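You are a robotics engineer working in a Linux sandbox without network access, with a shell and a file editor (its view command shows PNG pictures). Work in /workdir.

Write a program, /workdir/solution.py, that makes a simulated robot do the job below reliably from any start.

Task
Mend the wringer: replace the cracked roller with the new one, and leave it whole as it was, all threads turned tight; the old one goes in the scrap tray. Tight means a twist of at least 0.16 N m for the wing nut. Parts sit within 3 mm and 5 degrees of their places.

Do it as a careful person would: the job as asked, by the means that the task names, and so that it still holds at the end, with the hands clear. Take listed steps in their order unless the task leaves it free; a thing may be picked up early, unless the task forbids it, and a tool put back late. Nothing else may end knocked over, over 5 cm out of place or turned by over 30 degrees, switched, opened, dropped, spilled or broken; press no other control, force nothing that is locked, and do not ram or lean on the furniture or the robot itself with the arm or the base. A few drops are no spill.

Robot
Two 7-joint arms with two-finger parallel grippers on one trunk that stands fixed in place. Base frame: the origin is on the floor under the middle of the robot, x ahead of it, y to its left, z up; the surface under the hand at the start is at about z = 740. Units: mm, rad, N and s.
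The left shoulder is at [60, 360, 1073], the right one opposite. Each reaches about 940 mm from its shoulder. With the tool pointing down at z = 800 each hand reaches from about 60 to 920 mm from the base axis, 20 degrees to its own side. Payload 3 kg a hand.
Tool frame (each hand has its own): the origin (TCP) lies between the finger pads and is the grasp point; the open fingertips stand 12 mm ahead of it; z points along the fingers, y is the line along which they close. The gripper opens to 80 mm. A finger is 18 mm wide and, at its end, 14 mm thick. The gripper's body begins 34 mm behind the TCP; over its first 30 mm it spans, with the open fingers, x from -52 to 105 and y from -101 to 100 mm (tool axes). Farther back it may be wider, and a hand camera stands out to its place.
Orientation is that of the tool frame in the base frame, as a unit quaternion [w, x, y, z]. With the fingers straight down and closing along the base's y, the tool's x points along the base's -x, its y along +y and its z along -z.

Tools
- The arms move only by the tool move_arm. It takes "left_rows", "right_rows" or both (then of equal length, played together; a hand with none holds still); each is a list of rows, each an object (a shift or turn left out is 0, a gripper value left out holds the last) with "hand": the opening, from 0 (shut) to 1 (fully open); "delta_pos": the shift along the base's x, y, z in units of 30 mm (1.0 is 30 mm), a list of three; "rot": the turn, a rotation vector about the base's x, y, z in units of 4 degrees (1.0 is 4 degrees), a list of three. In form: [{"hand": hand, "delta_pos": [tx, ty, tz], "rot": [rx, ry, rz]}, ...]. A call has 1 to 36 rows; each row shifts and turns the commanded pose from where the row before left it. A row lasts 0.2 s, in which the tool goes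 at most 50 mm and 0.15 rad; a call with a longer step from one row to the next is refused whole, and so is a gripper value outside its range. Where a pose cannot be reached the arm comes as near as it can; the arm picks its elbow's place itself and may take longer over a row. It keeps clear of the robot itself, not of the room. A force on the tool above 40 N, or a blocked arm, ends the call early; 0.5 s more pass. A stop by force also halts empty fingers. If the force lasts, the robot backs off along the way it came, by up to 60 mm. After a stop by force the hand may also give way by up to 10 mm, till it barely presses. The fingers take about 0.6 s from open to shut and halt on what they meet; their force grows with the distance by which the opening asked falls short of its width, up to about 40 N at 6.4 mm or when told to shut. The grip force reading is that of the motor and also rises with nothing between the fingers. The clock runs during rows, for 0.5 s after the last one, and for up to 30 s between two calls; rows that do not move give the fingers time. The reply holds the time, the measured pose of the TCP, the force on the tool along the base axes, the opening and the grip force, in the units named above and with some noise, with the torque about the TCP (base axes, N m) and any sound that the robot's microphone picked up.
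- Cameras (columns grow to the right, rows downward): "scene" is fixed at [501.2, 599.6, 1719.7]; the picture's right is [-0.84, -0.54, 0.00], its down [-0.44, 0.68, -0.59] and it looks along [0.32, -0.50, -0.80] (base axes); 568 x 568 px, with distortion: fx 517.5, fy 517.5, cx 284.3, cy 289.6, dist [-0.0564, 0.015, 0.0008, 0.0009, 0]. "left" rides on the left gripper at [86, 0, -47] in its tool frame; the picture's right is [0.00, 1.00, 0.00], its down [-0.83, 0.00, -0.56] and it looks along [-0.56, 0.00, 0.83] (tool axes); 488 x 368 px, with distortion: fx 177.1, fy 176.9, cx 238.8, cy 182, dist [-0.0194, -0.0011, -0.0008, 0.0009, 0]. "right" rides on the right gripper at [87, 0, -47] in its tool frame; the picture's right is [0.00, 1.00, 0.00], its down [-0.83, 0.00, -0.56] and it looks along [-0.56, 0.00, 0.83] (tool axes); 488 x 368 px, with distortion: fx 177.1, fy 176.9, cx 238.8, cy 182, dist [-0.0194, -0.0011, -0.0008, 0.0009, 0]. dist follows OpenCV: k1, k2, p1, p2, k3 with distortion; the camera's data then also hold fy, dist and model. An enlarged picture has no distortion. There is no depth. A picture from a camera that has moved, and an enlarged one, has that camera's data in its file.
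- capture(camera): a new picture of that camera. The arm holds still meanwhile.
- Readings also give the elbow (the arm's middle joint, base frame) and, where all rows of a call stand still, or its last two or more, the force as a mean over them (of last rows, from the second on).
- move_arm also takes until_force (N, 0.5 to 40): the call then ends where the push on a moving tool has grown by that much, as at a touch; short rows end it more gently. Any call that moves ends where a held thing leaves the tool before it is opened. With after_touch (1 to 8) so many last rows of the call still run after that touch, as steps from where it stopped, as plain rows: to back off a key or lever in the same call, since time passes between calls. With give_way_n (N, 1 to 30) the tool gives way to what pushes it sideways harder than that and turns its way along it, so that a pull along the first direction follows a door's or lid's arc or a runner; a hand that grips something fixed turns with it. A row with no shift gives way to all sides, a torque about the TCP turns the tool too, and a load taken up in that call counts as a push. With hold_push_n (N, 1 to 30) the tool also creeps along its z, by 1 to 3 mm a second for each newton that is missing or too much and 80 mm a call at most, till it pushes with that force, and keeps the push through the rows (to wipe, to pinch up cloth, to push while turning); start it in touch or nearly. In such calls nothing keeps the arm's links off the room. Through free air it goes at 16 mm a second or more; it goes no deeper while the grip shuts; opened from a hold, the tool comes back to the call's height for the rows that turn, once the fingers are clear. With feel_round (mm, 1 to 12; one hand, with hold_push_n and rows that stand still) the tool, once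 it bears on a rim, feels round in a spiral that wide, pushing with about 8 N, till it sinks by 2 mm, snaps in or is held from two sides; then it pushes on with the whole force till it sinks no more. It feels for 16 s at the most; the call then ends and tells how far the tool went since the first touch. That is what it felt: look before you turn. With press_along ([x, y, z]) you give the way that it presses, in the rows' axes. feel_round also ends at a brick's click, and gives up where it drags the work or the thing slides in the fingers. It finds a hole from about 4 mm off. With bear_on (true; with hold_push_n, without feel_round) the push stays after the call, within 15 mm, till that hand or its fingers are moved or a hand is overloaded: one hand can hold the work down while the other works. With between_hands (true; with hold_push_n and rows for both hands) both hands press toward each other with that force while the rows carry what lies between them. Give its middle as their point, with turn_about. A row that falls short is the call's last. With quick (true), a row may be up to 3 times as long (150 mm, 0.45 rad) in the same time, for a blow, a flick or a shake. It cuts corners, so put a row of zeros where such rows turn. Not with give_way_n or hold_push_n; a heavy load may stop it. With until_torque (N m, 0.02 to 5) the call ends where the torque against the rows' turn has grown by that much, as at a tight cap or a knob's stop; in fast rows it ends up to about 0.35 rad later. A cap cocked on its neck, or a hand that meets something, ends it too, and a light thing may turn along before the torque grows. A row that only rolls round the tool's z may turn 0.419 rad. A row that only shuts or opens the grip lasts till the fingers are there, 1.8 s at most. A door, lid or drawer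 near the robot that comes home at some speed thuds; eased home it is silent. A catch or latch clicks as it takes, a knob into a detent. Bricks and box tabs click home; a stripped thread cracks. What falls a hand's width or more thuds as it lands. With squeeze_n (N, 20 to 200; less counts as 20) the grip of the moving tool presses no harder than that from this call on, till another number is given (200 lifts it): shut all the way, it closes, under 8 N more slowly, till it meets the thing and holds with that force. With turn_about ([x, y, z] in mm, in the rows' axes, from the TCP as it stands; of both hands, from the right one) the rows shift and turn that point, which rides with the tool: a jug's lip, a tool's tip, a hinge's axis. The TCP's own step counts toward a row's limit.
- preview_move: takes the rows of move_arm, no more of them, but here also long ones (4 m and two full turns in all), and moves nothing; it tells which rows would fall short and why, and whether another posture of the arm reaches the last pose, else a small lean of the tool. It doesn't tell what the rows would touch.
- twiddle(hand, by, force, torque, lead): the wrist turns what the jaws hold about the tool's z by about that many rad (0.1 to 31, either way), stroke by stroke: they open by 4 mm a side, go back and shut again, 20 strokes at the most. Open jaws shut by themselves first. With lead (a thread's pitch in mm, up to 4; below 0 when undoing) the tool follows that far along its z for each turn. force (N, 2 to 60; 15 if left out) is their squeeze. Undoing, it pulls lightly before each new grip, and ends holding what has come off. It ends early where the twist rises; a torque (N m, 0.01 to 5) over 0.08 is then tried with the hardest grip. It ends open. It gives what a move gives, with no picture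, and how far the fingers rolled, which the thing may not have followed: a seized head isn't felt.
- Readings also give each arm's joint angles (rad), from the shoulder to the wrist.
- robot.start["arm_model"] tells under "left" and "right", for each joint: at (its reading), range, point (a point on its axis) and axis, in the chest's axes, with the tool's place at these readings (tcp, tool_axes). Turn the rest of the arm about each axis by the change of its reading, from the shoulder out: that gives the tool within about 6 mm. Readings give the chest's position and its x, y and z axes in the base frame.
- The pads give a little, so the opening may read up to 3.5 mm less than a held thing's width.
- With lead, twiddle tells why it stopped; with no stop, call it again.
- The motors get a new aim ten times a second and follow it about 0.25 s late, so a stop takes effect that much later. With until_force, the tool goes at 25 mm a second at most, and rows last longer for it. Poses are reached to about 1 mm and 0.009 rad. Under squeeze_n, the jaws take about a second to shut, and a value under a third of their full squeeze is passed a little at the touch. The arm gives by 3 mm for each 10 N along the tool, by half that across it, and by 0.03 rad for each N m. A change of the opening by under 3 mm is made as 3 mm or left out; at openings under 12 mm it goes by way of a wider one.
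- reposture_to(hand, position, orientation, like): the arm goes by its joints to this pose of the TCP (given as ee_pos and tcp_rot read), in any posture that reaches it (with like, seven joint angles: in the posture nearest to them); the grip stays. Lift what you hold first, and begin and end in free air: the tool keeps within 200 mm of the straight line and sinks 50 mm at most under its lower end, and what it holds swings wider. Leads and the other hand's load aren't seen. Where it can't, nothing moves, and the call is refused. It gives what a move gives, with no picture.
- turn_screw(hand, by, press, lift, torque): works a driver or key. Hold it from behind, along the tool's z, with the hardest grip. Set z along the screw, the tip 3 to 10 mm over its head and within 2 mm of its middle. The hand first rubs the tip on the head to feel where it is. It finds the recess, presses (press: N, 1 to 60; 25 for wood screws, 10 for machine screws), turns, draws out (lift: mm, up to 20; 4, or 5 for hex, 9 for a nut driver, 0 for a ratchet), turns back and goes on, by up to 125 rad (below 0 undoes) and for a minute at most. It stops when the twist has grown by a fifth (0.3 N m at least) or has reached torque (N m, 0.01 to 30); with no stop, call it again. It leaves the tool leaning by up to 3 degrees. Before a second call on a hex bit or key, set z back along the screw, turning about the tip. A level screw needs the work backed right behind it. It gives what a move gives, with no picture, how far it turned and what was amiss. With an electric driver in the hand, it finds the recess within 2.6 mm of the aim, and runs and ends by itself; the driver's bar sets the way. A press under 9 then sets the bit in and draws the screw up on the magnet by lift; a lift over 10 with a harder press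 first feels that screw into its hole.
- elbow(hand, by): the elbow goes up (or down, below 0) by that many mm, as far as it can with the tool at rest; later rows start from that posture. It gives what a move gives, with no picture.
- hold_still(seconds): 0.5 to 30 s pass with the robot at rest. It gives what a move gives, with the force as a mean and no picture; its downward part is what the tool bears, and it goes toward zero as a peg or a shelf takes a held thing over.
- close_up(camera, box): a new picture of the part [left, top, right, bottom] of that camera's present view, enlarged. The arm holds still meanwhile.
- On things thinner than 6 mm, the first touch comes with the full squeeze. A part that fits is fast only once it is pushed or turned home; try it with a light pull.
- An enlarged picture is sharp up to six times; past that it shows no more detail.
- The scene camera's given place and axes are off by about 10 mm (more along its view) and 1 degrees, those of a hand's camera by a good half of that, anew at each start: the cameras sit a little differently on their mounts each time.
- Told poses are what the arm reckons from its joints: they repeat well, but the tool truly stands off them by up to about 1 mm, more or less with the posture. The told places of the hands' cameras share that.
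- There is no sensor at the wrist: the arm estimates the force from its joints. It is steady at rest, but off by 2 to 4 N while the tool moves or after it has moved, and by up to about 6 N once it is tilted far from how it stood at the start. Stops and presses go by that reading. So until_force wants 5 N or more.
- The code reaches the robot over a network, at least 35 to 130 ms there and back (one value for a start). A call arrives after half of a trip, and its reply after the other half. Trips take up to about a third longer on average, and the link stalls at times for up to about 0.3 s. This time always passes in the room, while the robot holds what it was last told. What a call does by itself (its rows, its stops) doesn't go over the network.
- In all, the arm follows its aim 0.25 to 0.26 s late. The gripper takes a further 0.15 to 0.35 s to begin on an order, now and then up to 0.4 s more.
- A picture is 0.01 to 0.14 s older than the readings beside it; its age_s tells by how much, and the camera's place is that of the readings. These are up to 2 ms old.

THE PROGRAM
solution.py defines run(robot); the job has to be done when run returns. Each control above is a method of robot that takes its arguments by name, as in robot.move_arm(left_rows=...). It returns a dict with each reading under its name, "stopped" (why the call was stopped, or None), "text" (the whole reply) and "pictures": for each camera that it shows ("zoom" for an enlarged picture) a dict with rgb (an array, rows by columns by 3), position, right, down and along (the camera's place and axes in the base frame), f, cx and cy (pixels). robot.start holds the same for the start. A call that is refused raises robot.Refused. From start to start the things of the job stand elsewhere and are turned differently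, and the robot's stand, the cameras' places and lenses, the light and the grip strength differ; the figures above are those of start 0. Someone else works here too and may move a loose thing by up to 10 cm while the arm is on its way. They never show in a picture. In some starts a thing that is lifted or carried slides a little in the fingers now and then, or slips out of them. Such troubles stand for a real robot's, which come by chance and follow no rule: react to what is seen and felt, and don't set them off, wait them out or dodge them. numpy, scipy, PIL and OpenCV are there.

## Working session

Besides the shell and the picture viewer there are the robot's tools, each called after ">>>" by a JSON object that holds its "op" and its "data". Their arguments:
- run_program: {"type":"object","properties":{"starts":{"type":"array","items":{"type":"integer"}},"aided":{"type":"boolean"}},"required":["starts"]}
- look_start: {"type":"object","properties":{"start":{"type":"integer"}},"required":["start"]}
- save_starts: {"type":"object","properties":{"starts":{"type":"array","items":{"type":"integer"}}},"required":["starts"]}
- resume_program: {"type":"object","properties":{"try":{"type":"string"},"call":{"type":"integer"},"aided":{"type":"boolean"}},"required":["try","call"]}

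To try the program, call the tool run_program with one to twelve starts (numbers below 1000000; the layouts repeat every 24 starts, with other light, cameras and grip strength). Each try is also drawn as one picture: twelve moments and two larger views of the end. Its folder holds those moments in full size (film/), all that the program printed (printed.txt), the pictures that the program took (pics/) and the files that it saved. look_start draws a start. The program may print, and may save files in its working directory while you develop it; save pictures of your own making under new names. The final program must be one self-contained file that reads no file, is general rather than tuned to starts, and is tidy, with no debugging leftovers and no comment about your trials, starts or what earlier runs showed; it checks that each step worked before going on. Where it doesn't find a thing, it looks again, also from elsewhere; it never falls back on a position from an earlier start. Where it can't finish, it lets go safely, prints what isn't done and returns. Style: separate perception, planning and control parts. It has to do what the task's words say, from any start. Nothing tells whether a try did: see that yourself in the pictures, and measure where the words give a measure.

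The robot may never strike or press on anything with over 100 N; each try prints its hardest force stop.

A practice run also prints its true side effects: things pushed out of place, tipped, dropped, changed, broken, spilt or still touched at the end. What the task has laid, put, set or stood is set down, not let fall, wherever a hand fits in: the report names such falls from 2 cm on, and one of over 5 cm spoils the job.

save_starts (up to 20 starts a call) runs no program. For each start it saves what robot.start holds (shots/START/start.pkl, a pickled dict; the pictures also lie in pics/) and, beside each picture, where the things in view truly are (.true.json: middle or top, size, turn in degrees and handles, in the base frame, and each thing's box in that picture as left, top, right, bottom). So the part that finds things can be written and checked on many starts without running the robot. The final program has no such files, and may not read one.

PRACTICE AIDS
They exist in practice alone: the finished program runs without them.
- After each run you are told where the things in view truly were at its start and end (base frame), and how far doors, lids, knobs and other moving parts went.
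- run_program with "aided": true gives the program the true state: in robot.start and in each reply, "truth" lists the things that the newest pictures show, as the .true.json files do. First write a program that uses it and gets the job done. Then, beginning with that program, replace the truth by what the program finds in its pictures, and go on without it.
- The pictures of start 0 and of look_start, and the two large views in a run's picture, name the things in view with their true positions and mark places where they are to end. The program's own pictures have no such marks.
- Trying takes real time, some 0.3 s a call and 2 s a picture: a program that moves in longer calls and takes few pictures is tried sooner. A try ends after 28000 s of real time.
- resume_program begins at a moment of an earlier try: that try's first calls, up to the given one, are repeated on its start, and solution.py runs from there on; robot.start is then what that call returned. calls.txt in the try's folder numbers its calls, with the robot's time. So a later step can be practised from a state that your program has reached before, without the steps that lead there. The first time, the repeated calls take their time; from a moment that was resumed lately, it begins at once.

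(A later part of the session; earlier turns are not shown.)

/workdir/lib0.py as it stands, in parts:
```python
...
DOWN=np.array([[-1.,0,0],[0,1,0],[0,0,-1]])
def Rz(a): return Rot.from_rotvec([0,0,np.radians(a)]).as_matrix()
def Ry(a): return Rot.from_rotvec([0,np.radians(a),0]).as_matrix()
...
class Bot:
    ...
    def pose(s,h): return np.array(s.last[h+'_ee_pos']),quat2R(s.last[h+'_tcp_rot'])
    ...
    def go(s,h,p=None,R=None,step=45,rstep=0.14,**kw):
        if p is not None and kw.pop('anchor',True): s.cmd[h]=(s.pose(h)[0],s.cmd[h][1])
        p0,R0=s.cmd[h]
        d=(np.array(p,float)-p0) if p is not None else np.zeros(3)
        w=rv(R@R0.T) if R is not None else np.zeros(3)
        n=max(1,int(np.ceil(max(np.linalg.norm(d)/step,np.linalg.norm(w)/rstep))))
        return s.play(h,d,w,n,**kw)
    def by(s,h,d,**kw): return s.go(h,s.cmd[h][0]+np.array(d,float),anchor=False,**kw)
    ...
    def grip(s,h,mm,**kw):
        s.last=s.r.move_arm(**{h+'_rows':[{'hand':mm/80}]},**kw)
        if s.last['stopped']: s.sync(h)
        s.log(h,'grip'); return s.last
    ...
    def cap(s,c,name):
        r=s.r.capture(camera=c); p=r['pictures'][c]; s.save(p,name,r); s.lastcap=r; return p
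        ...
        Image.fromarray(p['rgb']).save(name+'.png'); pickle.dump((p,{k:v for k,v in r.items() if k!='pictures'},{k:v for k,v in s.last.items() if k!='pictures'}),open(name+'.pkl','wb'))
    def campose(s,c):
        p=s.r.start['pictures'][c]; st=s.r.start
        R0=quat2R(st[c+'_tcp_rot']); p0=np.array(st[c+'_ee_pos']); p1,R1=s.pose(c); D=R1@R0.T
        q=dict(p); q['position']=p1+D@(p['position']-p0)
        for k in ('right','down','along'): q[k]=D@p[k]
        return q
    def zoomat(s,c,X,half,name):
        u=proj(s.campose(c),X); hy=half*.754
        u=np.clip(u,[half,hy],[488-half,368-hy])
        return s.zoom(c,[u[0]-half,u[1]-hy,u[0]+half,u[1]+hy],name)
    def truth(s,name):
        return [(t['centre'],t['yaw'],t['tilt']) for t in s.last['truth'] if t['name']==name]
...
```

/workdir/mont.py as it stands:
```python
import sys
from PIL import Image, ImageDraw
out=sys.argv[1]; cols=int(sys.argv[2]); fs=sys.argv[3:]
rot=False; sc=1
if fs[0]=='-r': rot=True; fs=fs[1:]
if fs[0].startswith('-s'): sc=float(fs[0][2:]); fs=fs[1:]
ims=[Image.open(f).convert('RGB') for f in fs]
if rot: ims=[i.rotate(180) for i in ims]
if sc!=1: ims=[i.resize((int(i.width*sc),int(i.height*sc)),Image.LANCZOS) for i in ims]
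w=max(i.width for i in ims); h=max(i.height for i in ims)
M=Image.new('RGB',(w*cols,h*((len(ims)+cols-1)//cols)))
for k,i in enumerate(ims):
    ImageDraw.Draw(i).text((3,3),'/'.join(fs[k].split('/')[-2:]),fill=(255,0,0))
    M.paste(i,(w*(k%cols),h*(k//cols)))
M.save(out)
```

>>> {"op": "run_program", "data": {"starts": [1], "aided": true}}

```text
start 1: the program ran to its end; ended at 125 s after 46 calls; force stops 0; side effects: wr bar is still touched; picture: runs/006_start1/film.png
truly, at the start (base frame, mm): new roller middle [595.0, 209.0, 762.0], turned 73.0 degrees; bearing yoke middle [720.0, 0.0, 875.0], turned -90.0 degrees; pressure bar middle [720.0, 0.0, 906.0], turned -90.0 degrees; wing nut middle [720.0, 134.0, 926.0], turned -90.0 degrees; wing nut middle [720.0, -134.0, 926.0], turned -90.0 degrees; cracked roller middle [720.0, 0.0, 844.0], turned -90.0 degrees; scrap top [790.0, -268.0, 744.0], turned 19.0 degrees; wringer crank middle [720.0, -18.0, 797.0], turned to 0.0 degrees (shut 0.0, open 360.0)
truly, at the end (base frame, mm): new roller middle [595.0, 209.0, 762.0], turned 73.0 degrees; bearing yoke middle [719.0, 0.0, 875.0], turned -90.0 degrees; pressure bar middle [811.0, 86.0, 956.0], turned -90.0 degrees; wing nut middle [590.0, 560.0, 751.0], turned -112.0 degrees; wing nut middle [589.0, -481.0, 751.0], turned -112.0 degrees; cracked roller middle [720.0, 0.0, 844.0], turned -90.0 degrees; scrap top [790.0, -268.0, 744.0], turned 19.0 degrees; wringer crank middle [720.0, -18.0, 797.0], turned to -0.0 degrees (shut 0.0, open 360.0); leaflet middle [1141.0, 234.0, 873.0], turned -91.0 degrees; scrap tray middle [790.0, -268.0, 752.0], turned 19.0 degrees
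truly, parts that move: wringer crank turns from 0 (shut) to 360 (open) degrees: 0 at the start, 0 to 0 on the way, -0 at the end
] [0. 0. 0.] F [0.3, 0.0, 0.3] T [-0.09, -0.05, 0.07] gap 15.6 44.0 stopped in row 1 (right hand): the force on the tool changed by as much as was asked; the commanded pose now lies on the row's line, as far along as the tool got 
grip r t 109.5 [ 589.3 -480.6  757.3] yaw 90 e [-0.7 -0.3 -0.1] [ 0.    0.   -0.08] F [-0.6, 0.2, -0.5] T [-0.11, -0.08, 0.05] gap 53.6 0.0  
go r t 110.3 [ 589.5 -480.4  796.4] yaw 90 e [-0.5 -0.1 -1. ] [ 0.    0.   -0.08] F [-1.0, -1.0, 0.7] T [0.01, -0.11, -0.03] gap 53.6 0.1  
[([590.0, 560.0, 751.0], -112.0, 0), ([589.0, -481.0, 751.0], -112.0, 0)]
go r t 113.5 [ 589.6 -400.4 1100.6] yaw -0 e [-0.4 -0.4  0.6] [-0.23  0.11 -0.23] F [-1.9, 0.2, -1.1] T [-0.13, -0.2, 0.07] gap 53.6 0.0  
go l t 117.4 [719.6   0.2 981.5] yaw -90 e [-0.4  0.2  1.5] [ 0.24  0.41 -0.  ] F [2.5, 1.9, 0.8] T [-0.21, 0.21, 0.06] gap 53.8 0.0  
go l t 119.5 [719.3   0.  906.7] yaw -90 e [-0.7  0.  -0.3] [ 0.24  0.41 -0.  ] F [0.8, 1.3, 0.4] T [-0.13, 0.03, 0.15] gap 53.8 0.1  
grip l t 120.9 [719.3  -0.2 906.9] yaw -90 e [-0.7 -0.2 -0.1] [ 0.24  0.41 -0.  ] F [1.0, 1.4, 0.4] T [-0.1, 0.07, 0.16] gap 34.1 44.0  
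go l t 122.5 [720.2   0.1 946.1] yaw -90 e [ 0.2  0.1 -0.9] [ 0.24  0.41 -0.  ] F [1.8, 1.5, -3.2] T [-0.13, 0.14, -0.15] gap 34.1 43.3  
[([720.0, 0.0, 945.0], -90.0, 0)]
go l t 124.2 [810.7  84.4 957.7] yaw -90 e [-19.3 -15.6  -2.3] [ 0.24  0.41 -0.  ] F [0.4, 3.3, -1.7] T [-0.31, -0.09, 0.07] gap 34.1 43.9  
go l t 125.0 [811.3  86.4 957.3] yaw -90 e [-48.7 -43.6  -2.7] [ 0.24  0.41 -0.  ] F [1.3, 0.5, -1.1] T [0.02, 0.05, 0.1] gap 34.1 43.6  
time_s: 125.0
left_ee_pos: [811.3, 86.4, 957.3]
left_tcp_rot: [-0.004, 0.707, 0.707, -0.001]
left_force: [1.3, 0.5, -1.1]
left_ft_torque: [0.02, 0.05, 0.1]
left_finger_gap: 34.1
left_gripper_force: 43.6
left_joint angles: [0.304, 1.157, 0.147, 0.527, -0.134, 1.47, -1.194]
left_elbow: [363.9, 252.0, 1125.0]
left hand out of reach, approached as far as the arm can: row 1 (row 1: the arm is stretched; short by 31.0 mm and 0.0 rad)
right_ee_pos: [589.7, -399.9, 1100.8]
right_tcp_rot: [-0.001, -0.001, 1.0, -0.001]
right_force: [-0.1, -0.5, 0.1]
right_ft_torque: [-0.12, 0.07, 0.09]
right_finger_gap: 53.6
right_gripper_force: 0.0
right_joint angles: [-0.134, -0.07, 0.059, 2.073, 0.002, 1.14, -0.077]
right_elbow: [120.0, -363.0, 1394.0]
left joints allow a turn about the tool's z of: [2.443, -3.316]
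chest position: [0.2, 0.0, 1073.1]
chest axes: [[1.0, 0.0, -0.0001], [0.0, 1.0, -0.0001], [0.0001, 0.0001, 1.0]]
```

```bash
cd /workdir; R=$(ls -d runs/* | tail -1); head -75 $R/printed.txt | cut -c1-210; tail -2 $R/calls.txt
```

```text
go l t 3.1 [719.9 134.4 999.6] yaw -90 e [-0.1  0.4 -0.4] [-0.    0.16 -0.  ] F [1.5, 2.4, 0.3] T [-0.15, 0.06, 0.13] gap 54.1 0.1  
go r t 6.2 [ 719.7 -133.7 1000.1] yaw 90 e [-0.3  0.3  0.1] [0.08 0.08 0.16] F [-0.7, -2.3, 1.1] T [0.09, -0.12, 0.05] gap 54.1 0.0  
go l t 7.1 [720.3 133.8 961. ] yaw -90 e [ 0.3 -0.2  1. ] [-0.    0.16  0.16] F [1.6, 0.7, -1.0] T [-0.06, 0.14, -0.01] gap 54.1 0.0  
go l t 8.3 [719.4 134.  929.2] yaw -90 e [-0.6  0.   0.2] [-0.    0.16  0.16] F [3.1, 1.9, 1.4] T [-0.25, 0.17, 0.19] gap 54.1 0.0  
go r t 9.2 [ 720.1 -134.4  959.3] yaw 90 e [ 0.1 -0.4 -0.7] [0.08 0.08 0.  ] F [0.3, -0.7, 0.1] T [-0.05, -0.04, -0.01] gap 54.1 0.0  
go r t 10.4 [ 720.  -133.9  929.5] yaw 90 e [0.  0.1 0.5] [ 0.08 -0.08  0.16] F [-1.2, -1.0, 0.2] T [0.11, -0.09, 0.17] gap 54.1 0.2  
both l t 13.6 [720.3 134.1 928.3] yaw 10 e [0. 0. 0.] [0. 0. 0.] F [2.2, 0.6, -0.6] T [0.08, 0.07, 0.08] gap 15.9 43.7  
both r t 13.6 [ 719.7 -134.   929.6] yaw -170 e [0. 0. 0.] [0. 0. 0.] F [-4.1, -3.8, 0.9] T [0.11, -0.13, -0.08] gap 15.9 43.4  
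[([720.0, 134.0, 926.0], -13.0, 0), ([720.0, -134.0, 926.0], -13.0, 0)]
both l t 24.5 [720.6 134.3 931.2] yaw 11 e [0. 0. 0.] [0. 0. 0.] F [3.5, -0.2, 0.8] T [0.0, -0.02, 0.21] gap 15.9 44.2  
both r t 24.5 [ 719.8 -133.8  931.6] yaw -170 e [0. 0. 0.] [0. 0. 0.] F [-1.3, -0.9, 0.2] T [-0.03, -0.13, 0.09] gap 15.9 43.4  
[([720.0, 134.0, 927.0], -12.0, 0), ([720.0, -134.0, 927.0], -13.0, 0)]
both l t 35.9 [720.7 134.4 932.9] yaw 10 e [0. 0. 0.] [0. 0. 0.] F [4.7, 0.2, -0.7] T [-0.03, 0.18, 0.2] gap 15.9 43.4  
both r t 35.9 [ 719.5 -133.9  932.9] yaw -170 e [0. 0. 0.] [0. 0. 0.] F [-4.3, -1.0, 1.4] T [-0.03, -0.05, -0.08] gap 15.9 44.1  
[([720.0, 134.0, 928.0], -12.0, 0), ([720.0, -134.0, 928.0], -12.0, 0)]
both l t 47.1 [720.1 133.9 935. ] yaw 10 e [0. 0. 0.] [0. 0. 0.] F [-0.5, 1.6, 2.2] T [-0.12, -0.15, -0.02] gap 15.9 44.5  
both r t 47.1 [ 719.4 -134.2  935. ] yaw -170 e [0. 0. 0.] [0. 0. 0.] F [-5.2, -2.5, 1.0] T [0.09, -0.19, -0.02] gap 15.9 43.8  
[([720.0, 134.0, 930.0], -13.0, 0), ([720.0, -134.0, 930.0], -12.0, 0)]
both l t 57.9 [720.5 134.2 935.6] yaw 11 e [0. 0. 0.] [0. 0. 0.] F [5.6, 2.6, -1.0] T [-0.14, 0.29, 0.22] gap 15.9 43.6  
both r t 57.9 [ 719.4 -134.   937.1] yaw -170 e [0. 0. 0.] [0. 0. 0.] F [-5.2, -2.3, 4.1] T [0.01, -0.11, 0.05] gap 15.6 43.9  
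[([720.0, 134.0, 931.0], -13.0, 0), ([720.0, -134.0, 931.0], -12.0, 0)]
both l t 68.9 [720.3 134.1 936.5] yaw 10 e [0. 0. 0.] [0. 0. 0.] F [4.7, 0.7, 0.9] T [0.19, 0.15, 0.01] gap 15.9 43.4  
both r t 68.9 [ 719.7 -133.9  937.8] yaw -170 e [0. 0. 0.] [0. 0. 0.] F [0.6, -0.9, -0.4] T [-0.26, 0.15, -0.01] gap 15.9 44.0  
[([720.0, 134.0, 932.0], -12.0, 0), ([720.0, -134.0, 932.0], -11.0, 0)]
both l t 79.7 [720.  133.9 938.1] yaw 10 e [0. 0. 0.] [0. 0. 0.] F [1.5, -0.7, 1.3] T [0.08, 0.16, -0.07] gap 15.9 43.9  
both r t 79.7 [ 720.  -133.5  939.6] yaw -170 e [0. 0. 0.] [0. 0. 0.] F [-0.4, -1.3, 0.2] T [0.06, -0.11, -0.04] gap 15.6 43.9  
[([720.0, 134.0, 933.0], -12.0, 0), ([720.0, -134.0, 933.0], -12.0, 0)]
both l t 80.7 [719.7 134.  942.6] yaw 10 e [0. 0. 0.] [0. 0. 0.] F [2.1, -1.5, -1.8] T [0.2, 0.08, -0.01] gap 15.9 43.9  
both r t 80.7 [ 720.1 -133.4  943.8] yaw -170 e [0. 0. 0.] [0. 0. 0.] F [-0.9, -0.1, -0.9] T [-0.03, -0.15, -0.03] gap 15.6 43.9  
[([719.0, 134.0, 937.0], -12.0, 0), ([720.0, -134.0, 937.0], -12.0, 0)]
go l t 81.4 [719.7 134.  972.5] yaw 10 e [ 0.   0.  -0.1] [ 0.1   0.12 -0.  ] F [2.3, 0.5, -1.3] T [0.0, 0.05, 0.18] gap 15.9 44.0  
go l t 84.7 [719.4 134.1 972.1] yaw -90 e [-0.3  0.1 -0.5] [ 0.   -0.49  0.32] F [2.9, -0.1, -0.8] T [0.13, 0.18, 0.08] gap 15.9 44.5  
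go r t 86.1 [ 720.  -134.   973.2] yaw -170 e [-0.1 -0.6 -0.6] [0.11 0.01 0.  ] F [-0.1, -0.6, 0.6] T [-0.02, 0.05, 0.03] gap 15.6 44.2  
go r t 89.3 [ 720.2 -133.8  973.4] yaw 90 e [ 0.1 -0.4 -0.4] [ 0.16 -0.    0.16] F [0.2, -1.1, 0.6] T [-0.01, -0.03, 0.01] gap 15.6 44.3  
go l t 92.3 [589.7 560.3 969.6] yaw -90 e [-0.3  0.3 -0.4] [-0.08 -0.57  0.32] F [2.1, -0.5, 1.8] T [0.15, 0.23, 0.13] gap 15.9 43.7  
go l t 93.8 [590.1 559.8 775. ] yaw -90 e [ 0.1 -0.2  0. ] [ 0.   -0.49  0.32] F [2.4, 2.1, 0.8] T [-0.34, 0.21, -0.02] gap 15.9 43.8  
go l t 95.6 [590.4 559.8 756.1] yaw -90 e [0. 0. 0.] [0. 0. 0.] F [1.1, -0.2, 0.6] T [0.11, 0.01, -0.08] gap 15.9 43.8 stopped in row 1 (left hand): the force on the tool changed by as much as was asked; the co
grip l t 96.8 [590.4 559.8 756.1] yaw -90 e [0. 0. 0.] [0. 0. 0.] F [1.2, -0.4, 0.6] T [0.11, 0.01, -0.08] gap 53.8 0.1  
go l t 97.6 [589.2 559.6 795.2] yaw -90 e [-1.2 -0.2 -0.9] [0. 0. 0.] F [3.5, 1.8, -0.6] T [-0.09, 0.22, 0.04] gap 53.8 0.0  
[([590.0, 560.0, 751.0], -112.0, 0), ([720.0, -134.0, 967.0], -112.0, 0)]
go l t 100.8 [ 591.4  399.4 1100.1] yaw -0 e [ 1.4 -0.6  0.1] [-0.34  0.11  0.  ] F [1.7, 1.7, -0.9] T [-0.15, 0.06, -0.14] gap 53.8 0.1  
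go r t 104.1 [ 590.4 -479.2  970.1] yaw 90 e [0.4 0.8 0.1] [0.08 0.08 0.4 ] F [-0.3, 0.5, 0.3] T [-0.16, -0.13, 0.11] gap 15.6 44.2  
go r t 106.4 [ 589.3 -481.9  775.6] yaw 90 e [-0.7 -1.9  0.6] [ 0.16 -0.    0.32] F [0.0, 1.0, -0.2] T [-0.13, 0.03, 0.09] gap 15.6 44.1  
go r t 108.2 [ 590.  -480.3  757.4] yaw 90 e [0. 0. 0.] [0. 0. 0.] F [0.3, 0.0, 0.3] T [-0.09, -0.05, 0.07] gap 15.6 44.0 stopped in row 1 (right hand): the force on the tool changed by as much as was asked; th
grip r t 109.5 [ 589.3 -480.6  757.3] yaw 90 e [-0.7 -0.3 -0.1] [ 0.    0.   -0.08] F [-0.6, 0.2, -0.5] T [-0.11, -0.08, 0.05] gap 53.6 0.0  
go r t 110.3 [ 589.5 -480.4  796.4] yaw 90 e [-0.5 -0.1 -1. ] [ 0.    0.   -0.08] F [-1.0, -1.0, 0.7] T [0.01, -0.11, -0.03] gap 53.6 0.1  
[([590.0, 560.0, 751.0], -112.0, 0), ([589.0, -481.0, 751.0], -112.0, 0)]
go r t 113.5 [ 589.6 -400.4 1100.6] yaw -0 e [-0.4 -0.4  0.6] [-0.23  0.11 -0.23] F [-1.9, 0.2, -1.1] T [-0.13, -0.2, 0.07] gap 53.6 0.0  
go l t 117.4 [719.6   0.2 981.5] yaw -90 e [-0.4  0.2  1.5] [ 0.24  0.41 -0.  ] F [2.5, 1.9, 0.8] T [-0.21, 0.21, 0.06] gap 53.8 0.0  
go l t 119.5 [719.3   0.  906.7] yaw -90 e [-0.7  0.  -0.3] [ 0.24  0.41 -0.  ] F [0.8, 1.3, 0.4] T [-0.13, 0.03, 0.15] gap 53.8 0.1  
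grip l t 120.9 [719.3  -0.2 906.9] yaw -90 e [-0.7 -0.2 -0.1] [ 0.24  0.41 -0.  ] F [1.0, 1.4, 0.4] T [-0.1, 0.07, 0.16] gap 34.1 44.0  
go l t 122.5 [720.2   0.1 946.1] yaw -90 e [ 0.2  0.1 -0.9] [ 0.24  0.41 -0.  ] F [1.8, 1.5, -3.2] T [-0.13, 0.14, -0.15] gap 34.1 43.3  
[([720.0, 0.0, 945.0], -90.0, 0)]
go l t 124.2 [810.7  84.4 957.7] yaw -90 e [-19.3 -15.6  -2.3] [ 0.24  0.41 -0.  ] F [0.4, 3.3, -1.7] T [-0.31, -0.09, 0.07] gap 34.1 43.9  
go l t 125.0 [811.3  86.4 957.3] yaw -90 e [-48.7 -43.6  -2.7] [ 0.24  0.41 -0.  ] F [1.3, 0.5, -1.1] T [0.02, 0.05, 0.1] gap 34.1 43.6  
time_s: 125.0
left_ee_pos: [811.3, 86.4, 957.3]
left_tcp_rot: [-0.004, 0.707, 0.707, -0.001]
left_force: [1.3, 0.5, -1.1]
left_ft_torque: [0.02, 0.05, 0.1]
left_finger_gap: 34.1
left_gripper_force: 43.6
left_joint angles: [0.304, 1.157, 0.147, 0.527, -0.134, 1.47, -1.194]
left_elbow: [363.9, 252.0, 1125.0]
left hand out of reach, approached as far as the arm can: row 1 (row 1: the arm is stretched; short by 31.0 mm and 0.0 rad)
right_ee_pos: [589.7, -399.9, 1100.8]
right_tcp_rot: [-0.001, -0.001, 1.0, -0.001]
right_force: [-0.1, -0.5, 0.1]
right_ft_torque: [-0.12, 0.07, 0.09]
right_finger_gap: 53.6
right_gripper_force: 0.0
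right_joint angles: [-0.134, -0.07, 0.059, 2.073, 0.002, 1.14, -0.077]
right_elbow: [120.0, -363.0, 1394.0]
left joints allow a turn about the tool's z of: [2.443, -3.316]
chest position: [0.2, 0.0, 1073.1]
45 124.2 s move_arm
46 125.0 s move_arm
```

```bash
cd /workdir; R=runs/006_start1; python3 mont.py v/b.png 4 -r $R/{held_left,stud_left,tab_left,over_left,held_right,over_right,bar_grip,bar_lift}.png; tail -8 $R/calls.txt
```

```text
39 117.4 s move_arm
40 119.5 s move_arm
41 120.9 s move_arm
42 121.0 s capture
43 122.5 s move_arm
44 122.6 s capture
45 124.2 s move_arm
46 125.0 s move_arm
```

View /workdir/v/b.png

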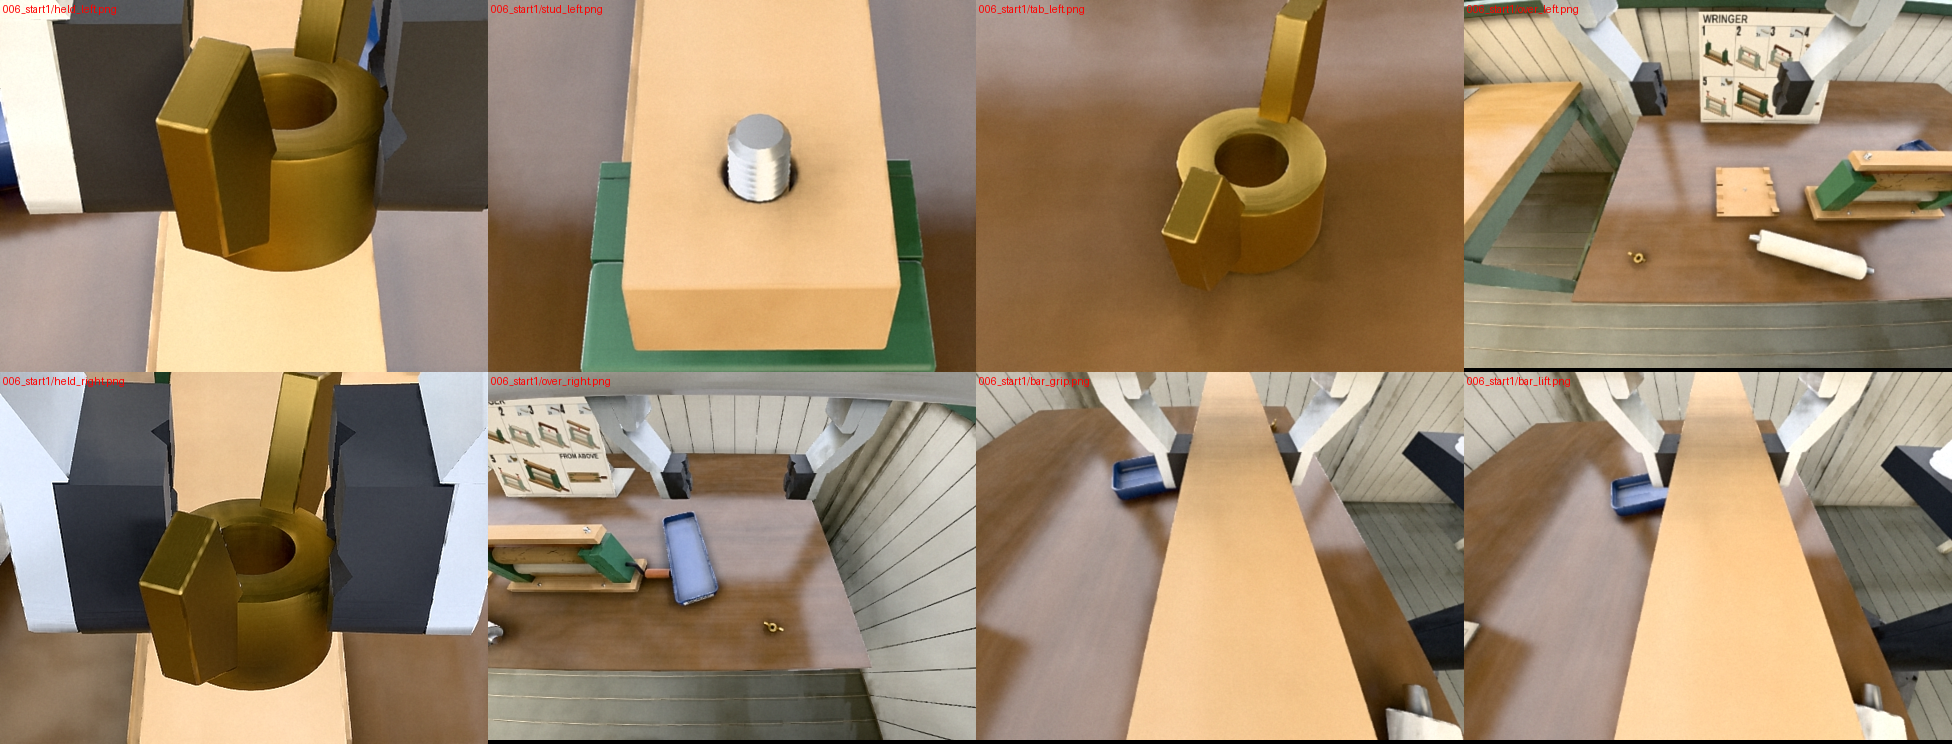

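```bash
cd /workdir; cat > ut.py <<'E'
import numpy as np, pickle, cv2, sys
np.set_printoptions(precision=2,suppress=True,linewidth=200)
def load(f): return pickle.load(open(f,'rb'))
def ray(p,u,v):
    K=np.array([[p['f'],0,p['cx']],[0,p.get('fy',p['f']),p['cy']],[0,0,1]])
    n=cv2.undistortPoints(np.array([[[u,v]]],float),K,np.array(p.get('dist',np.zeros(5)),float))[0,0]
    return p['right']*n[0]+p['down']*n[1]+p['along']
def onz(p,u,v,z):
    d=ray(p,u,v); return p['position']+d*(z-p['position'][2])/d[2]
E
python3 - <<'E'
from ut import *
L=load('runs/006_start1/over_left.pkl')[0]; R=load('runs/006_start1/over_right.pkl')[0]
f=lambda p,u,v,z=740: print(onz(p,487-u,367-v,z))
f(L,1574-1464,300); f(L,1640-1464,115); f(L,1900-1464,82); f(L,1950-1464,305)
f(R,871-488,668-372); f(R,812-488,501-372); f(R,750-488,454-372)
print('rack'); f(L,1717-1464,217,746); f(L,1777-1464,217,746); f(L,1718-1464,168,746); f(L,1770-1464,168,746)
E
cat lib0.py > solution.py; cat >> solution.py <<'E'
def look(b,h,X,az,el,dist,name,halves=(),pts=()):
    # camera at distance dist from X, looking along azimuth az (deg), tool tilt el
    R=Rz(az)@Ry(-el)@DOWN
    along=R@np.array([-.56,0,.83]); cam=np.array(X,float)-along*dist
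    b.go(h,cam-R@np.array([86,0,-47.]),R)
    b.cap(h,name)
    for i,hf in enumerate(halves): b.zoomat(h,X,hf,f'{name}_z{i}')
    for i,(P,hf) in enumerate(pts): b.zoomat(h,P,hf,f'{name}_p{i}')
def run(robot):
    b=Bot(robot); H=('left','right'); x0,y0=720,0
    b.verbose=True
    h='left'; b.cmd[h]=(b.pose(h)[0],Rz(-90)@DOWN)
    b.go(h,[x0-60,y0+100,980]); b.go(h,[x0,470,980],DOWN); b.go(h,[x0+40,480,780]); b.go(h,[x0+40,480,745],until_force=5); b.grip(h,60); b.by(h,[0,0,100])
    look(b,h,[x0+40,480,748],0,-20,200,'bar',pts=[([x0+40-134,480,756],60),([x0+40+134,480,756],45)])
    b.go(h,[x0-60,200,1000],DOWN)
    look(b,h,[x0,y0+115,885],0,-10,130,'yokeL',[70]); 
    look(b,h,[x0,y0+115,885],-90,-20,130,'yokeL2',[70]); 
    b.go(h,[x0,y0,980],Rz(-90)@DOWN,hand=.7); b.go(h,[x0,y0,893],step=20); b.grip(h,0); b.cap(h,'yoke_grip')
    b.by(h,[0,0,70],step=8); b.cap(h,'yoke_lift'); print(b.truth('bearing yoke'))
    g='right'
    look(b,g,[x0,y0-115,915],45,15,170,'ylift',[90])
    look(b,g,[x0,y0-115,915],90,15,170,'ylift2',[90])
    look(b,g,[x0,y0-115,915],0,25,170,'ylift3',[90])
    b.go(g,[600,-300,1050],DOWN)
    b.go(h,[x0-60,y0+100,1000]); b.go(h,[x0,560,1000],DOWN); b.go(h,[x0+50,570,810]); b.go(h,[x0+50,570,770],until_force=5); b.grip(h,60); b.by(h,[0,0,100])
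    print(b.truth('bearing yoke'))
    look(b,h,[x0+50,570,763],0,0,260,'yoke',[100])
    look(b,h,[x0+50-110,570,763],-70,10,130,'yoke2',[70])
    b.go(h,[x0-60,300,1000],DOWN)
    look(b,h,[x0,y0+115,885],0,-25,130,'postL',[70])
    b.go(h,[600,300,1050],DOWN)
    h='right'
    b.go(h,[x0,y0+15,980],Rz(90)@DOWN,hand=.85); b.go(h,[x0,y0+15,850],step=20); b.grip(h,0); b.cap(h,'old_grip')
    b.by(h,[0,0,110],step=8); b.cap(h,'old_lift'); print(b.truth('cracked roller'))
    look(b,'left',[x0,y0+115,920],-45,15,190,'olift',[90])
    b.go('left',[600,300,1050],DOWN)
    Rt=Rz(19)@Ry(-10)@DOWN
    b.go(h,[700,-200,980],Rt); 
    c=np.array([790,-268,772.])+15*Rz(19)[:,0]
    Rt=Rz(19)@DOWN
    b.go(h,c+[0,0,150],Rt); b.go(h,c+[0,0,25]); b.go(h,c-[0,0,8],until_force=5); b.grip(h,52); b.by(h,[0,0,100]); b.cap(h,'tray')
    print(b.truth('cracked roller'))
    b.go(h,[600,-300,1050],DOWN)
    h='left'
    look(b,h,[x0,y0+112,870],0,-25,130,'slotL',[70])
    look(b,h,[x0,y0-112,860],-90,0,230,'slotR',[45])
    look(b,h,[x0,y0,830],0,0,300,'frame',[110])
E
```

```text
[510.43 665.77 740.  ]
[1105.13  672.34  740.  ]
[1404.84 -536.24  740.  ]
[494.66 -78.47 740.  ]
[ 514.46 -669.73  740.  ]
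[1025.09 -674.73  740.  ]
[1365.24 -467.83  740.  ]
rack
[683.57 385.14 746.  ]
[683.64 237.92 746.  ]
[838.38 379.79 746.  ]
[839.23 226.48 746.  ]
```

>>> {"op": "resume_program", "data": {"try": "006_start1", "call": 44, "aided": true}}

```text
start 1: the program crashed; ended at 153 s after 25 calls; force stops 0; side effects: wr yoke is still touched; picture: runs/007_start1/film.png
truly, at the start (base frame, mm): new roller middle [595.0, 209.0, 762.0], turned 73.0 degrees; bearing yoke middle [720.0, 0.0, 875.0], turned -90.0 degrees; pressure bar middle [720.0, 0.0, 906.0], turned -90.0 degrees; wing nut middle [720.0, 134.0, 926.0], turned -90.0 degrees; wing nut middle [720.0, -134.0, 926.0], turned -90.0 degrees; cracked roller middle [720.0, 0.0, 844.0], turned -90.0 degrees; scrap top [790.0, -268.0, 744.0], turned 19.0 degrees; wringer crank middle [720.0, -18.0, 797.0], turned to 0.0 degrees (shut 0.0, open 360.0)
truly, at the end (base frame, mm): new roller middle [595.0, 209.0, 762.0], turned 73.0 degrees; bearing yoke middle [720.0, 0.0, 945.0], turned -90.0 degrees; pressure bar middle [760.0, 477.0, 748.0], turned 0.0 degrees; wing nut middle [590.0, 560.0, 751.0], turned -112.0 degrees; cracked roller middle [721.0, 0.0, 844.0], turned -90.0 degrees; scrap top [790.0, -268.0, 744.0], turned 19.0 degrees; wringer crank middle [720.0, -18.0, 797.0], turned to 0.0 degrees (shut 0.0, open 360.0); scrap tray middle [790.0, -268.0, 752.0], turned 19.0 degrees
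truly, parts that move: wringer crank turns from 0 (shut) to 360 (open) degrees: 0 at the start, 0 to 0 on the way, 0 at the end
43.8 stopped in row 1 (left hand): the force on the tool changed by as much as was asked; the commanded pose now lies on the row's line, as far along as the tool got 
grip l t 133.3 [759.8 480.4 752.8] yaw -0 e [0.  0.  0.1] [0. 0. 0.] F [0.3, 1.2, 2.1] T [0.0, 0.11, 0.19] gap 60.1 0.0  
go l t 134.5 [759.8 480.2 852.4] yaw -0 e [ 0.  -0.2 -0.3] [-0.   -0.   -0.11] F [2.3, 1.4, 0.6] T [-0.19, 0.27, -0.03] gap 60.1 0.1  
go l t 135.9 [776.3 480.5 868.3] yaw -0 e [ 0.03  0.5  -0.42] [-0.02 -0.08 -0.11] F [0.7, -0.9, 0.0] T [0.1, 0.12, -0.07] gap 60.1 0.1  
go l t 138.7 [660.5 199.2 999.2] yaw 0 e [ 0.5 -0.8 -0.8] [-0.   -0.23  0.11] F [0.6, 0.5, 0.1] T [0.02, 0.03, 0.09] gap 60.1 0.0  
go l t 140.1 [743.5 115.1 943.2] yaw -0 e [-0.07  0.1   0.52] [-0.25 -0.02 -0.21] F [1.6, 1.8, 2.2] T [-0.32, -0.03, 0.15] gap 60.1 0.1  
go l t 143.6 [719.6  81.5 938.6] yaw -90 e [-0.4  -0.27  0.89] [-0.05 -0.2  -0.28] F [2.5, 1.9, 1.0] T [0.11, 0.22, 0.11] gap 60.1 0.1  
go l t 145.3 [719.7  -0.4 979.9] yaw -90 e [-0.3 -0.4 -0.1] [-0.08  0.08 -0.16] F [2.6, 2.1, 0.2] T [-0.14, 0.25, -0.04] gap 55.9 0.2  
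go l t 146.9 [720.4   0.3 892.7] yaw -90 e [ 0.4  0.3 -0.3] [-0.08  0.08 -0.16] F [1.6, 1.3, 0.4] T [0.05, 0.19, 0.16] gap 55.9 0.0  
grip l t 148.3 [720.3   0.3 892.7] yaw -90 e [ 0.3  0.3 -0.3] [-0.08  0.08 -0.16] F [1.9, 1.4, 0.5] T [0.05, 0.2, 0.19] gap 21.6 44.3  
go l t 150.9 [720.4   0.3 962.8] yaw -90 e [ 0.4  0.3 -0.2] [-0.08  0.08 -0.16] F [1.7, 0.8, -1.4] T [-0.18, 0.21, -0.08] gap 21.6 43.8  
[([720.0, 0.0, 945.0], -90.0, 1)]
go r t 153.2 [ 696.7 -137.9 1002.4] yaw 45 e [ 0.21  0.61 -1.11] [ 0.03 -0.04 -0.05] F [-0.8, -1.5, 0.0] T [-0.06, -0.21, 0.12] gap 53.6 0.0  
Traceback (most recent call last):
  File "solution.py", line 97, in run
    look(b,g,[x0,y0-115,915],45,15,170,'ylift',[90])
    ~~~~^^^^^^^^^^^^^^^^^^^^^^^^^^^^^^^^^^^^^^^^^^^^
  File "solution.py", line 83, in look
    for i,hf in enumerate(halves): b.zoomat(h,X,hf,f'{name}_z{i}')
                                   ~~~~~~~~^^^^^^^^^^^^^^^^^^^^^^^
  File "solution.py", line 64, in zoomat
    u=proj(s.campose(c),X); hy=half*.754
           ~~~~~~~~~^^^
  File "solution.py", line 58, in campose
    p=s.r.start['pictures'][c]; st=s.r.start
      ~~~~~~~~~~~~~~~~~~~~~^^^
KeyError: 'right'
```

```bash
cd /workdir; python3 - <<'E'
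for f in ('lib0.py','solution.py'):
    s=open(f).read()
    a=s.index("    def campose(s,c):"); b=s.index("    def zoomat")
    s=s[:a]+"""    def campose(s,c):
        p1,R1=s.pose(c)
        return dict(position=p1+R1@[86.5,0,-47],right=R1@[0,1,0],down=R1@[-.827,0,-.562],along=R1@[-.562,0,.827],f=177.1,cx=238.8,cy=182)
"""+s[b:]
    open(f,'w').write(s)
E
```

```text
(no output)
```

>>> {"op": "resume_program", "data": {"try": "006_start1", "call": 44, "aided": true}}

```text
start 1: the program ran to its end; ended at 221 s after 77 calls; force stops 0; side effects: none; picture: runs/008_start1/film.png
truly, at the start (base frame, mm): new roller middle [595.0, 209.0, 762.0], turned 73.0 degrees; bearing yoke middle [720.0, 0.0, 875.0], turned -90.0 degrees; pressure bar middle [720.0, 0.0, 906.0], turned -90.0 degrees; wing nut middle [720.0, 134.0, 926.0], turned -90.0 degrees; wing nut middle [720.0, -134.0, 926.0], turned -90.0 degrees; cracked roller middle [720.0, 0.0, 844.0], turned -90.0 degrees; scrap top [790.0, -268.0, 744.0], turned 19.0 degrees; wringer crank middle [720.0, -18.0, 797.0], turned to 0.0 degrees (shut 0.0, open 360.0)
truly, at the end (base frame, mm): new roller middle [595.0, 209.0, 762.0], turned 73.0 degrees; bearing yoke middle [769.0, 570.0, 763.0], turned 0.0 degrees; pressure bar middle [760.0, 479.0, 748.0], turned -1.0 degrees; wing nut middle [590.0, 560.0, 751.0], turned -112.0 degrees; wing nut middle [589.0, -481.0, 751.0], turned -112.0 degrees; cracked roller middle [792.0, -271.0, 766.0], turned -161.0 degrees; scrap top [790.0, -268.0, 744.0], turned 19.0 degrees; wringer crank middle [720.0, -18.0, 797.0], turned to -0.0 degrees (shut 0.0, open 360.0); scrap tray middle [790.0, -268.0, 752.0], turned 19.0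 degrees
truly, parts that move: wringer crank turns from 0 (shut) to 360 (open) degrees: 0 at the start, 0 to 0 on the way, -0 at the end
 [-0.23 -3.21 -0.23] F [2.0, 0.3, 1.2] T [0.13, 0.14, 0.04] gap 60.6 0.2  
go r t 187.9 [719.4  14.7 980.7] yaw 90 e [-0.6 -0.3  0.7] [-0.24 -0.08  0.16] F [-1.5, -0.5, -1.4] T [-0.1, -0.17, 0.0] gap 67.6 0.1  
go r t 190.7 [721.1  14.3 848.4] yaw 90 e [ 1.1 -0.7 -1.6] [-0.24 -0.08  0.16] F [1.0, -2.1, 0.5] T [0.08, 0.0, 0.07] gap 67.6 0.0  
grip r t 192.4 [720.7  14.4 848.4] yaw 90 e [ 0.7 -0.6 -1.6] [-0.16 -0.    0.16] F [1.1, -1.4, 0.9] T [0.04, 0.03, 0.04] gap 43.4 43.8  
go r t 195.9 [720.9  14.4 959.3] yaw 90 e [ 0.9 -0.6 -0.7] [ 0.   -0.    0.16] F [-2.1, -0.4, -3.0] T [-0.01, -0.26, 0.11] gap 43.4 44.0  
[([721.0, 0.0, 955.0], -90.0, 2)]
go l t 198.0 [ 685.7  148.6 1021.6] yaw -45 e [-0.11 -0.59 -0.05] [-2.37 -2.09 -0.05] F [1.6, 2.4, 0.3] T [-0.33, 0.2, -0.06] gap 60.6 0.0  
go l t 200.2 [ 600.2  300.4 1049.8] yaw -0 e [ 0.2  0.4 -0.2] [-0.34 -3.32 -0.11] F [2.3, 0.7, 0.8] T [-0.07, 0.12, 0.08] gap 60.6 0.0  
go r t 202.6 [ 698.9 -199.7  980. ] yaw 19 e [-1.1  0.3  0. ] [ 0.23 -0.2  -0.02] F [0.5, -0.8, -4.1] T [0.03, 0.03, 0.12] gap 43.4 44.0  
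go r t 203.9 [ 804.9 -263.   921.1] yaw 19 e [ 0.72  0.12 -0.9 ] [-0.08 -0.24  0.11] F [-0.6, 0.4, -4.5] T [-0.1, -0.2, 0.03] gap 43.4 44.2  
go r t 205.1 [ 804.6 -263.5  798.4] yaw 19 e [ 0.42 -0.38  1.4 ] [ 0.04 -0.23  0.  ] F [-2.2, 0.1, -5.1] T [0.02, -0.36, 0.03] gap 43.4 43.9  
go r t 207.2 [ 803.8 -262.5  770.6] yaw 19 e [0. 0. 0.] [0. 0. 0.] F [0.5, -1.1, -4.6] T [-0.04, -0.06, 0.11] gap 43.4 43.6 stopped in row 1 (right hand): the force on the tool changed by as much as was asked; the commanded pose now lies on the row's line, as far along as the tool got 
grip r t 208.3 [ 803.9 -262.4  770.9] yaw 19 e [0.1 0.1 0.3] [0. 0. 0.] F [-1.0, -1.3, 0.5] T [-0.05, -0.23, 0.08] gap 52.3 0.1  
go r t 209.5 [ 803.7 -263.2  870.6] yaw 19 e [-0.1 -0.7  0. ] [-0.    0.    0.11] F [-1.1, -1.3, -0.2] T [0.08, -0.21, 0.0] gap 52.3 0.0  
[([792.0, -271.0, 766.0], -161.0, 11)]
go r t 211.7 [ 600.5 -300.1 1049.8] yaw 0 e [ 0.5 -0.1 -0.2] [-0.34 -0.11  0.11] F [0.5, -0.2, 0.0] T [0.0, -0.05, -0.09] gap 52.3 0.1  
go l t 214.2 [749.1 120.7 924.8] yaw -0 e [-8.6   8.7   5.18] [-0.34 -4.38  0.07] F [2.5, 0.4, -0.3] T [-0.08, 0.09, 0.08] gap 60.6 0.0  
go l t 217.5 [ 720.4  -67.9 1004.8] yaw -90 e [0.4 1.3 0.9] [-4.38  0.32 -0.24] F [2.5, 3.0, 0.6] T [-0.3, 0.12, -0.03] gap 60.6 0.1  
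go l t 220.9 [ 637.8   -0.1 1032.4] yaw -0 e [-0.2 -0.1  0.4] [-0.34 -4.59 -0.11] F [0.6, 0.7, 1.3] T [-0.03, -0.08, -0.01] gap 60.6 0.1
```

```bash
cd /workdir; R=$(ls -d runs/* | tail -1); ls $R | grep png | tr '\n' ' '; grep -n "stopped\|^\[\|grip" $R/printed.txt | cut -c1-200
```

```text
bar.png bar_p0.png bar_p1.png film.png frame.png frame_z0.png old_grip.png old_lift.png olift.png olift_z0.png postL.png postL_z0.png slotL.png slotL_z0.png slotR.png slotR_z0.png tray.png ylift.png ylift2.png ylift2_z0.png ylift3.png ylift3_z0.png ylift_z0.png yoke.png yoke2.png yoke2_z0.png yokeL.png yokeL2.png yokeL2_z0.png yokeL_z0.png yoke_grip.png yoke_lift.png yoke_z0.png 4:go l t 130.7 [759.9 480.3 752.3] yaw -0 e [0. 0. 0.] [0. 0. 0.] F [3.1, 0.6, 2.5] T [0.17, 0.13, 0.17] gap 34.1 43.6 stopped in row 1 (left hand): the force on the tool changed by as much as was ask
5:grip l t 131.9 [759.9 480.4 752.4] yaw -0 e [0.  0.1 0.1] [0. 0. 0.] F [3.5, 1.1, 2.3] T [0.07, 0.09, 0.11] gap 60.1 0.1  
13:grip l t 146.4 [719.7  -0.4 893.1] yaw -90 e [-0.3 -0.4  0.1] [-0.16  0.    0.32] F [2.8, 0.4, 1.7] T [-0.05, 0.06, 0.07] gap 21.6 43.9  
15:[([720.0, 0.0, 945.0], -90.0, 0)]
23:go l t 170.1 [770.5 570.2 780.9] yaw 0 e [0. 0. 0.] [0. 0. 0.] F [2.7, 1.5, 0.9] T [-0.07, 0.0, 0.09] gap 21.6 44.2 stopped in row 1 (left hand): the force on the tool changed by as much as was ask
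24:grip l t 171.2 [769.9 569.7 780.7] yaw 0 e [-0.6 -0.5 -0.2] [ 0.   -0.11 -0.  ] F [2.3, 1.0, 1.3] T [0.1, 0.11, 0.06] gap 60.6 0.0  
26:[([769.0, 570.0, 763.0], 0.0, 0)]
34:grip r t 192.4 [720.7  14.4 848.4] yaw 90 e [ 0.7 -0.6 -1.6] [-0.16 -0.    0.16] F [1.1, -1.4, 0.9] T [0.04, 0.03, 0.04] gap 43.4 43.8  
36:[([721.0, 0.0, 955.0], -90.0, 2)]
42:go r t 207.2 [ 803.8 -262.5  770.6] yaw 19 e [0. 0. 0.] [0. 0. 0.] F [0.5, -1.1, -4.6] T [-0.04, -0.06, 0.11] gap 43.4 43.6 stopped in row 1 (right hand): the force on the tool changed by as much a
43:grip r t 208.3 [ 803.9 -262.4  770.9] yaw 19 e [0.1 0.1 0.3] [0. 0. 0.] F [-1.0, -1.3, 0.5] T [-0.05, -0.23, 0.08] gap 52.3 0.1  
45:[([792.0, -271.0, 766.0], -161.0, 11)]
```

```bash
cd /workdir; R=runs/008_start1; python3 mont.py v/a.png 4 -r $R/{bar_p0,bar_p1,yokeL_z0,yokeL2_z0,yoke_grip,ylift_z0,ylift2_z0,ylift3_z0,yoke_z0,yoke2_z0,postL_z0,old_grip}.png;  python3 mont.py v/b.png 3 -r -s1.3 $R/{old_lift,olift_z0,tray,slotL_z0,slotR_z0,frame_z0}.png
```

```text
(no output)
```

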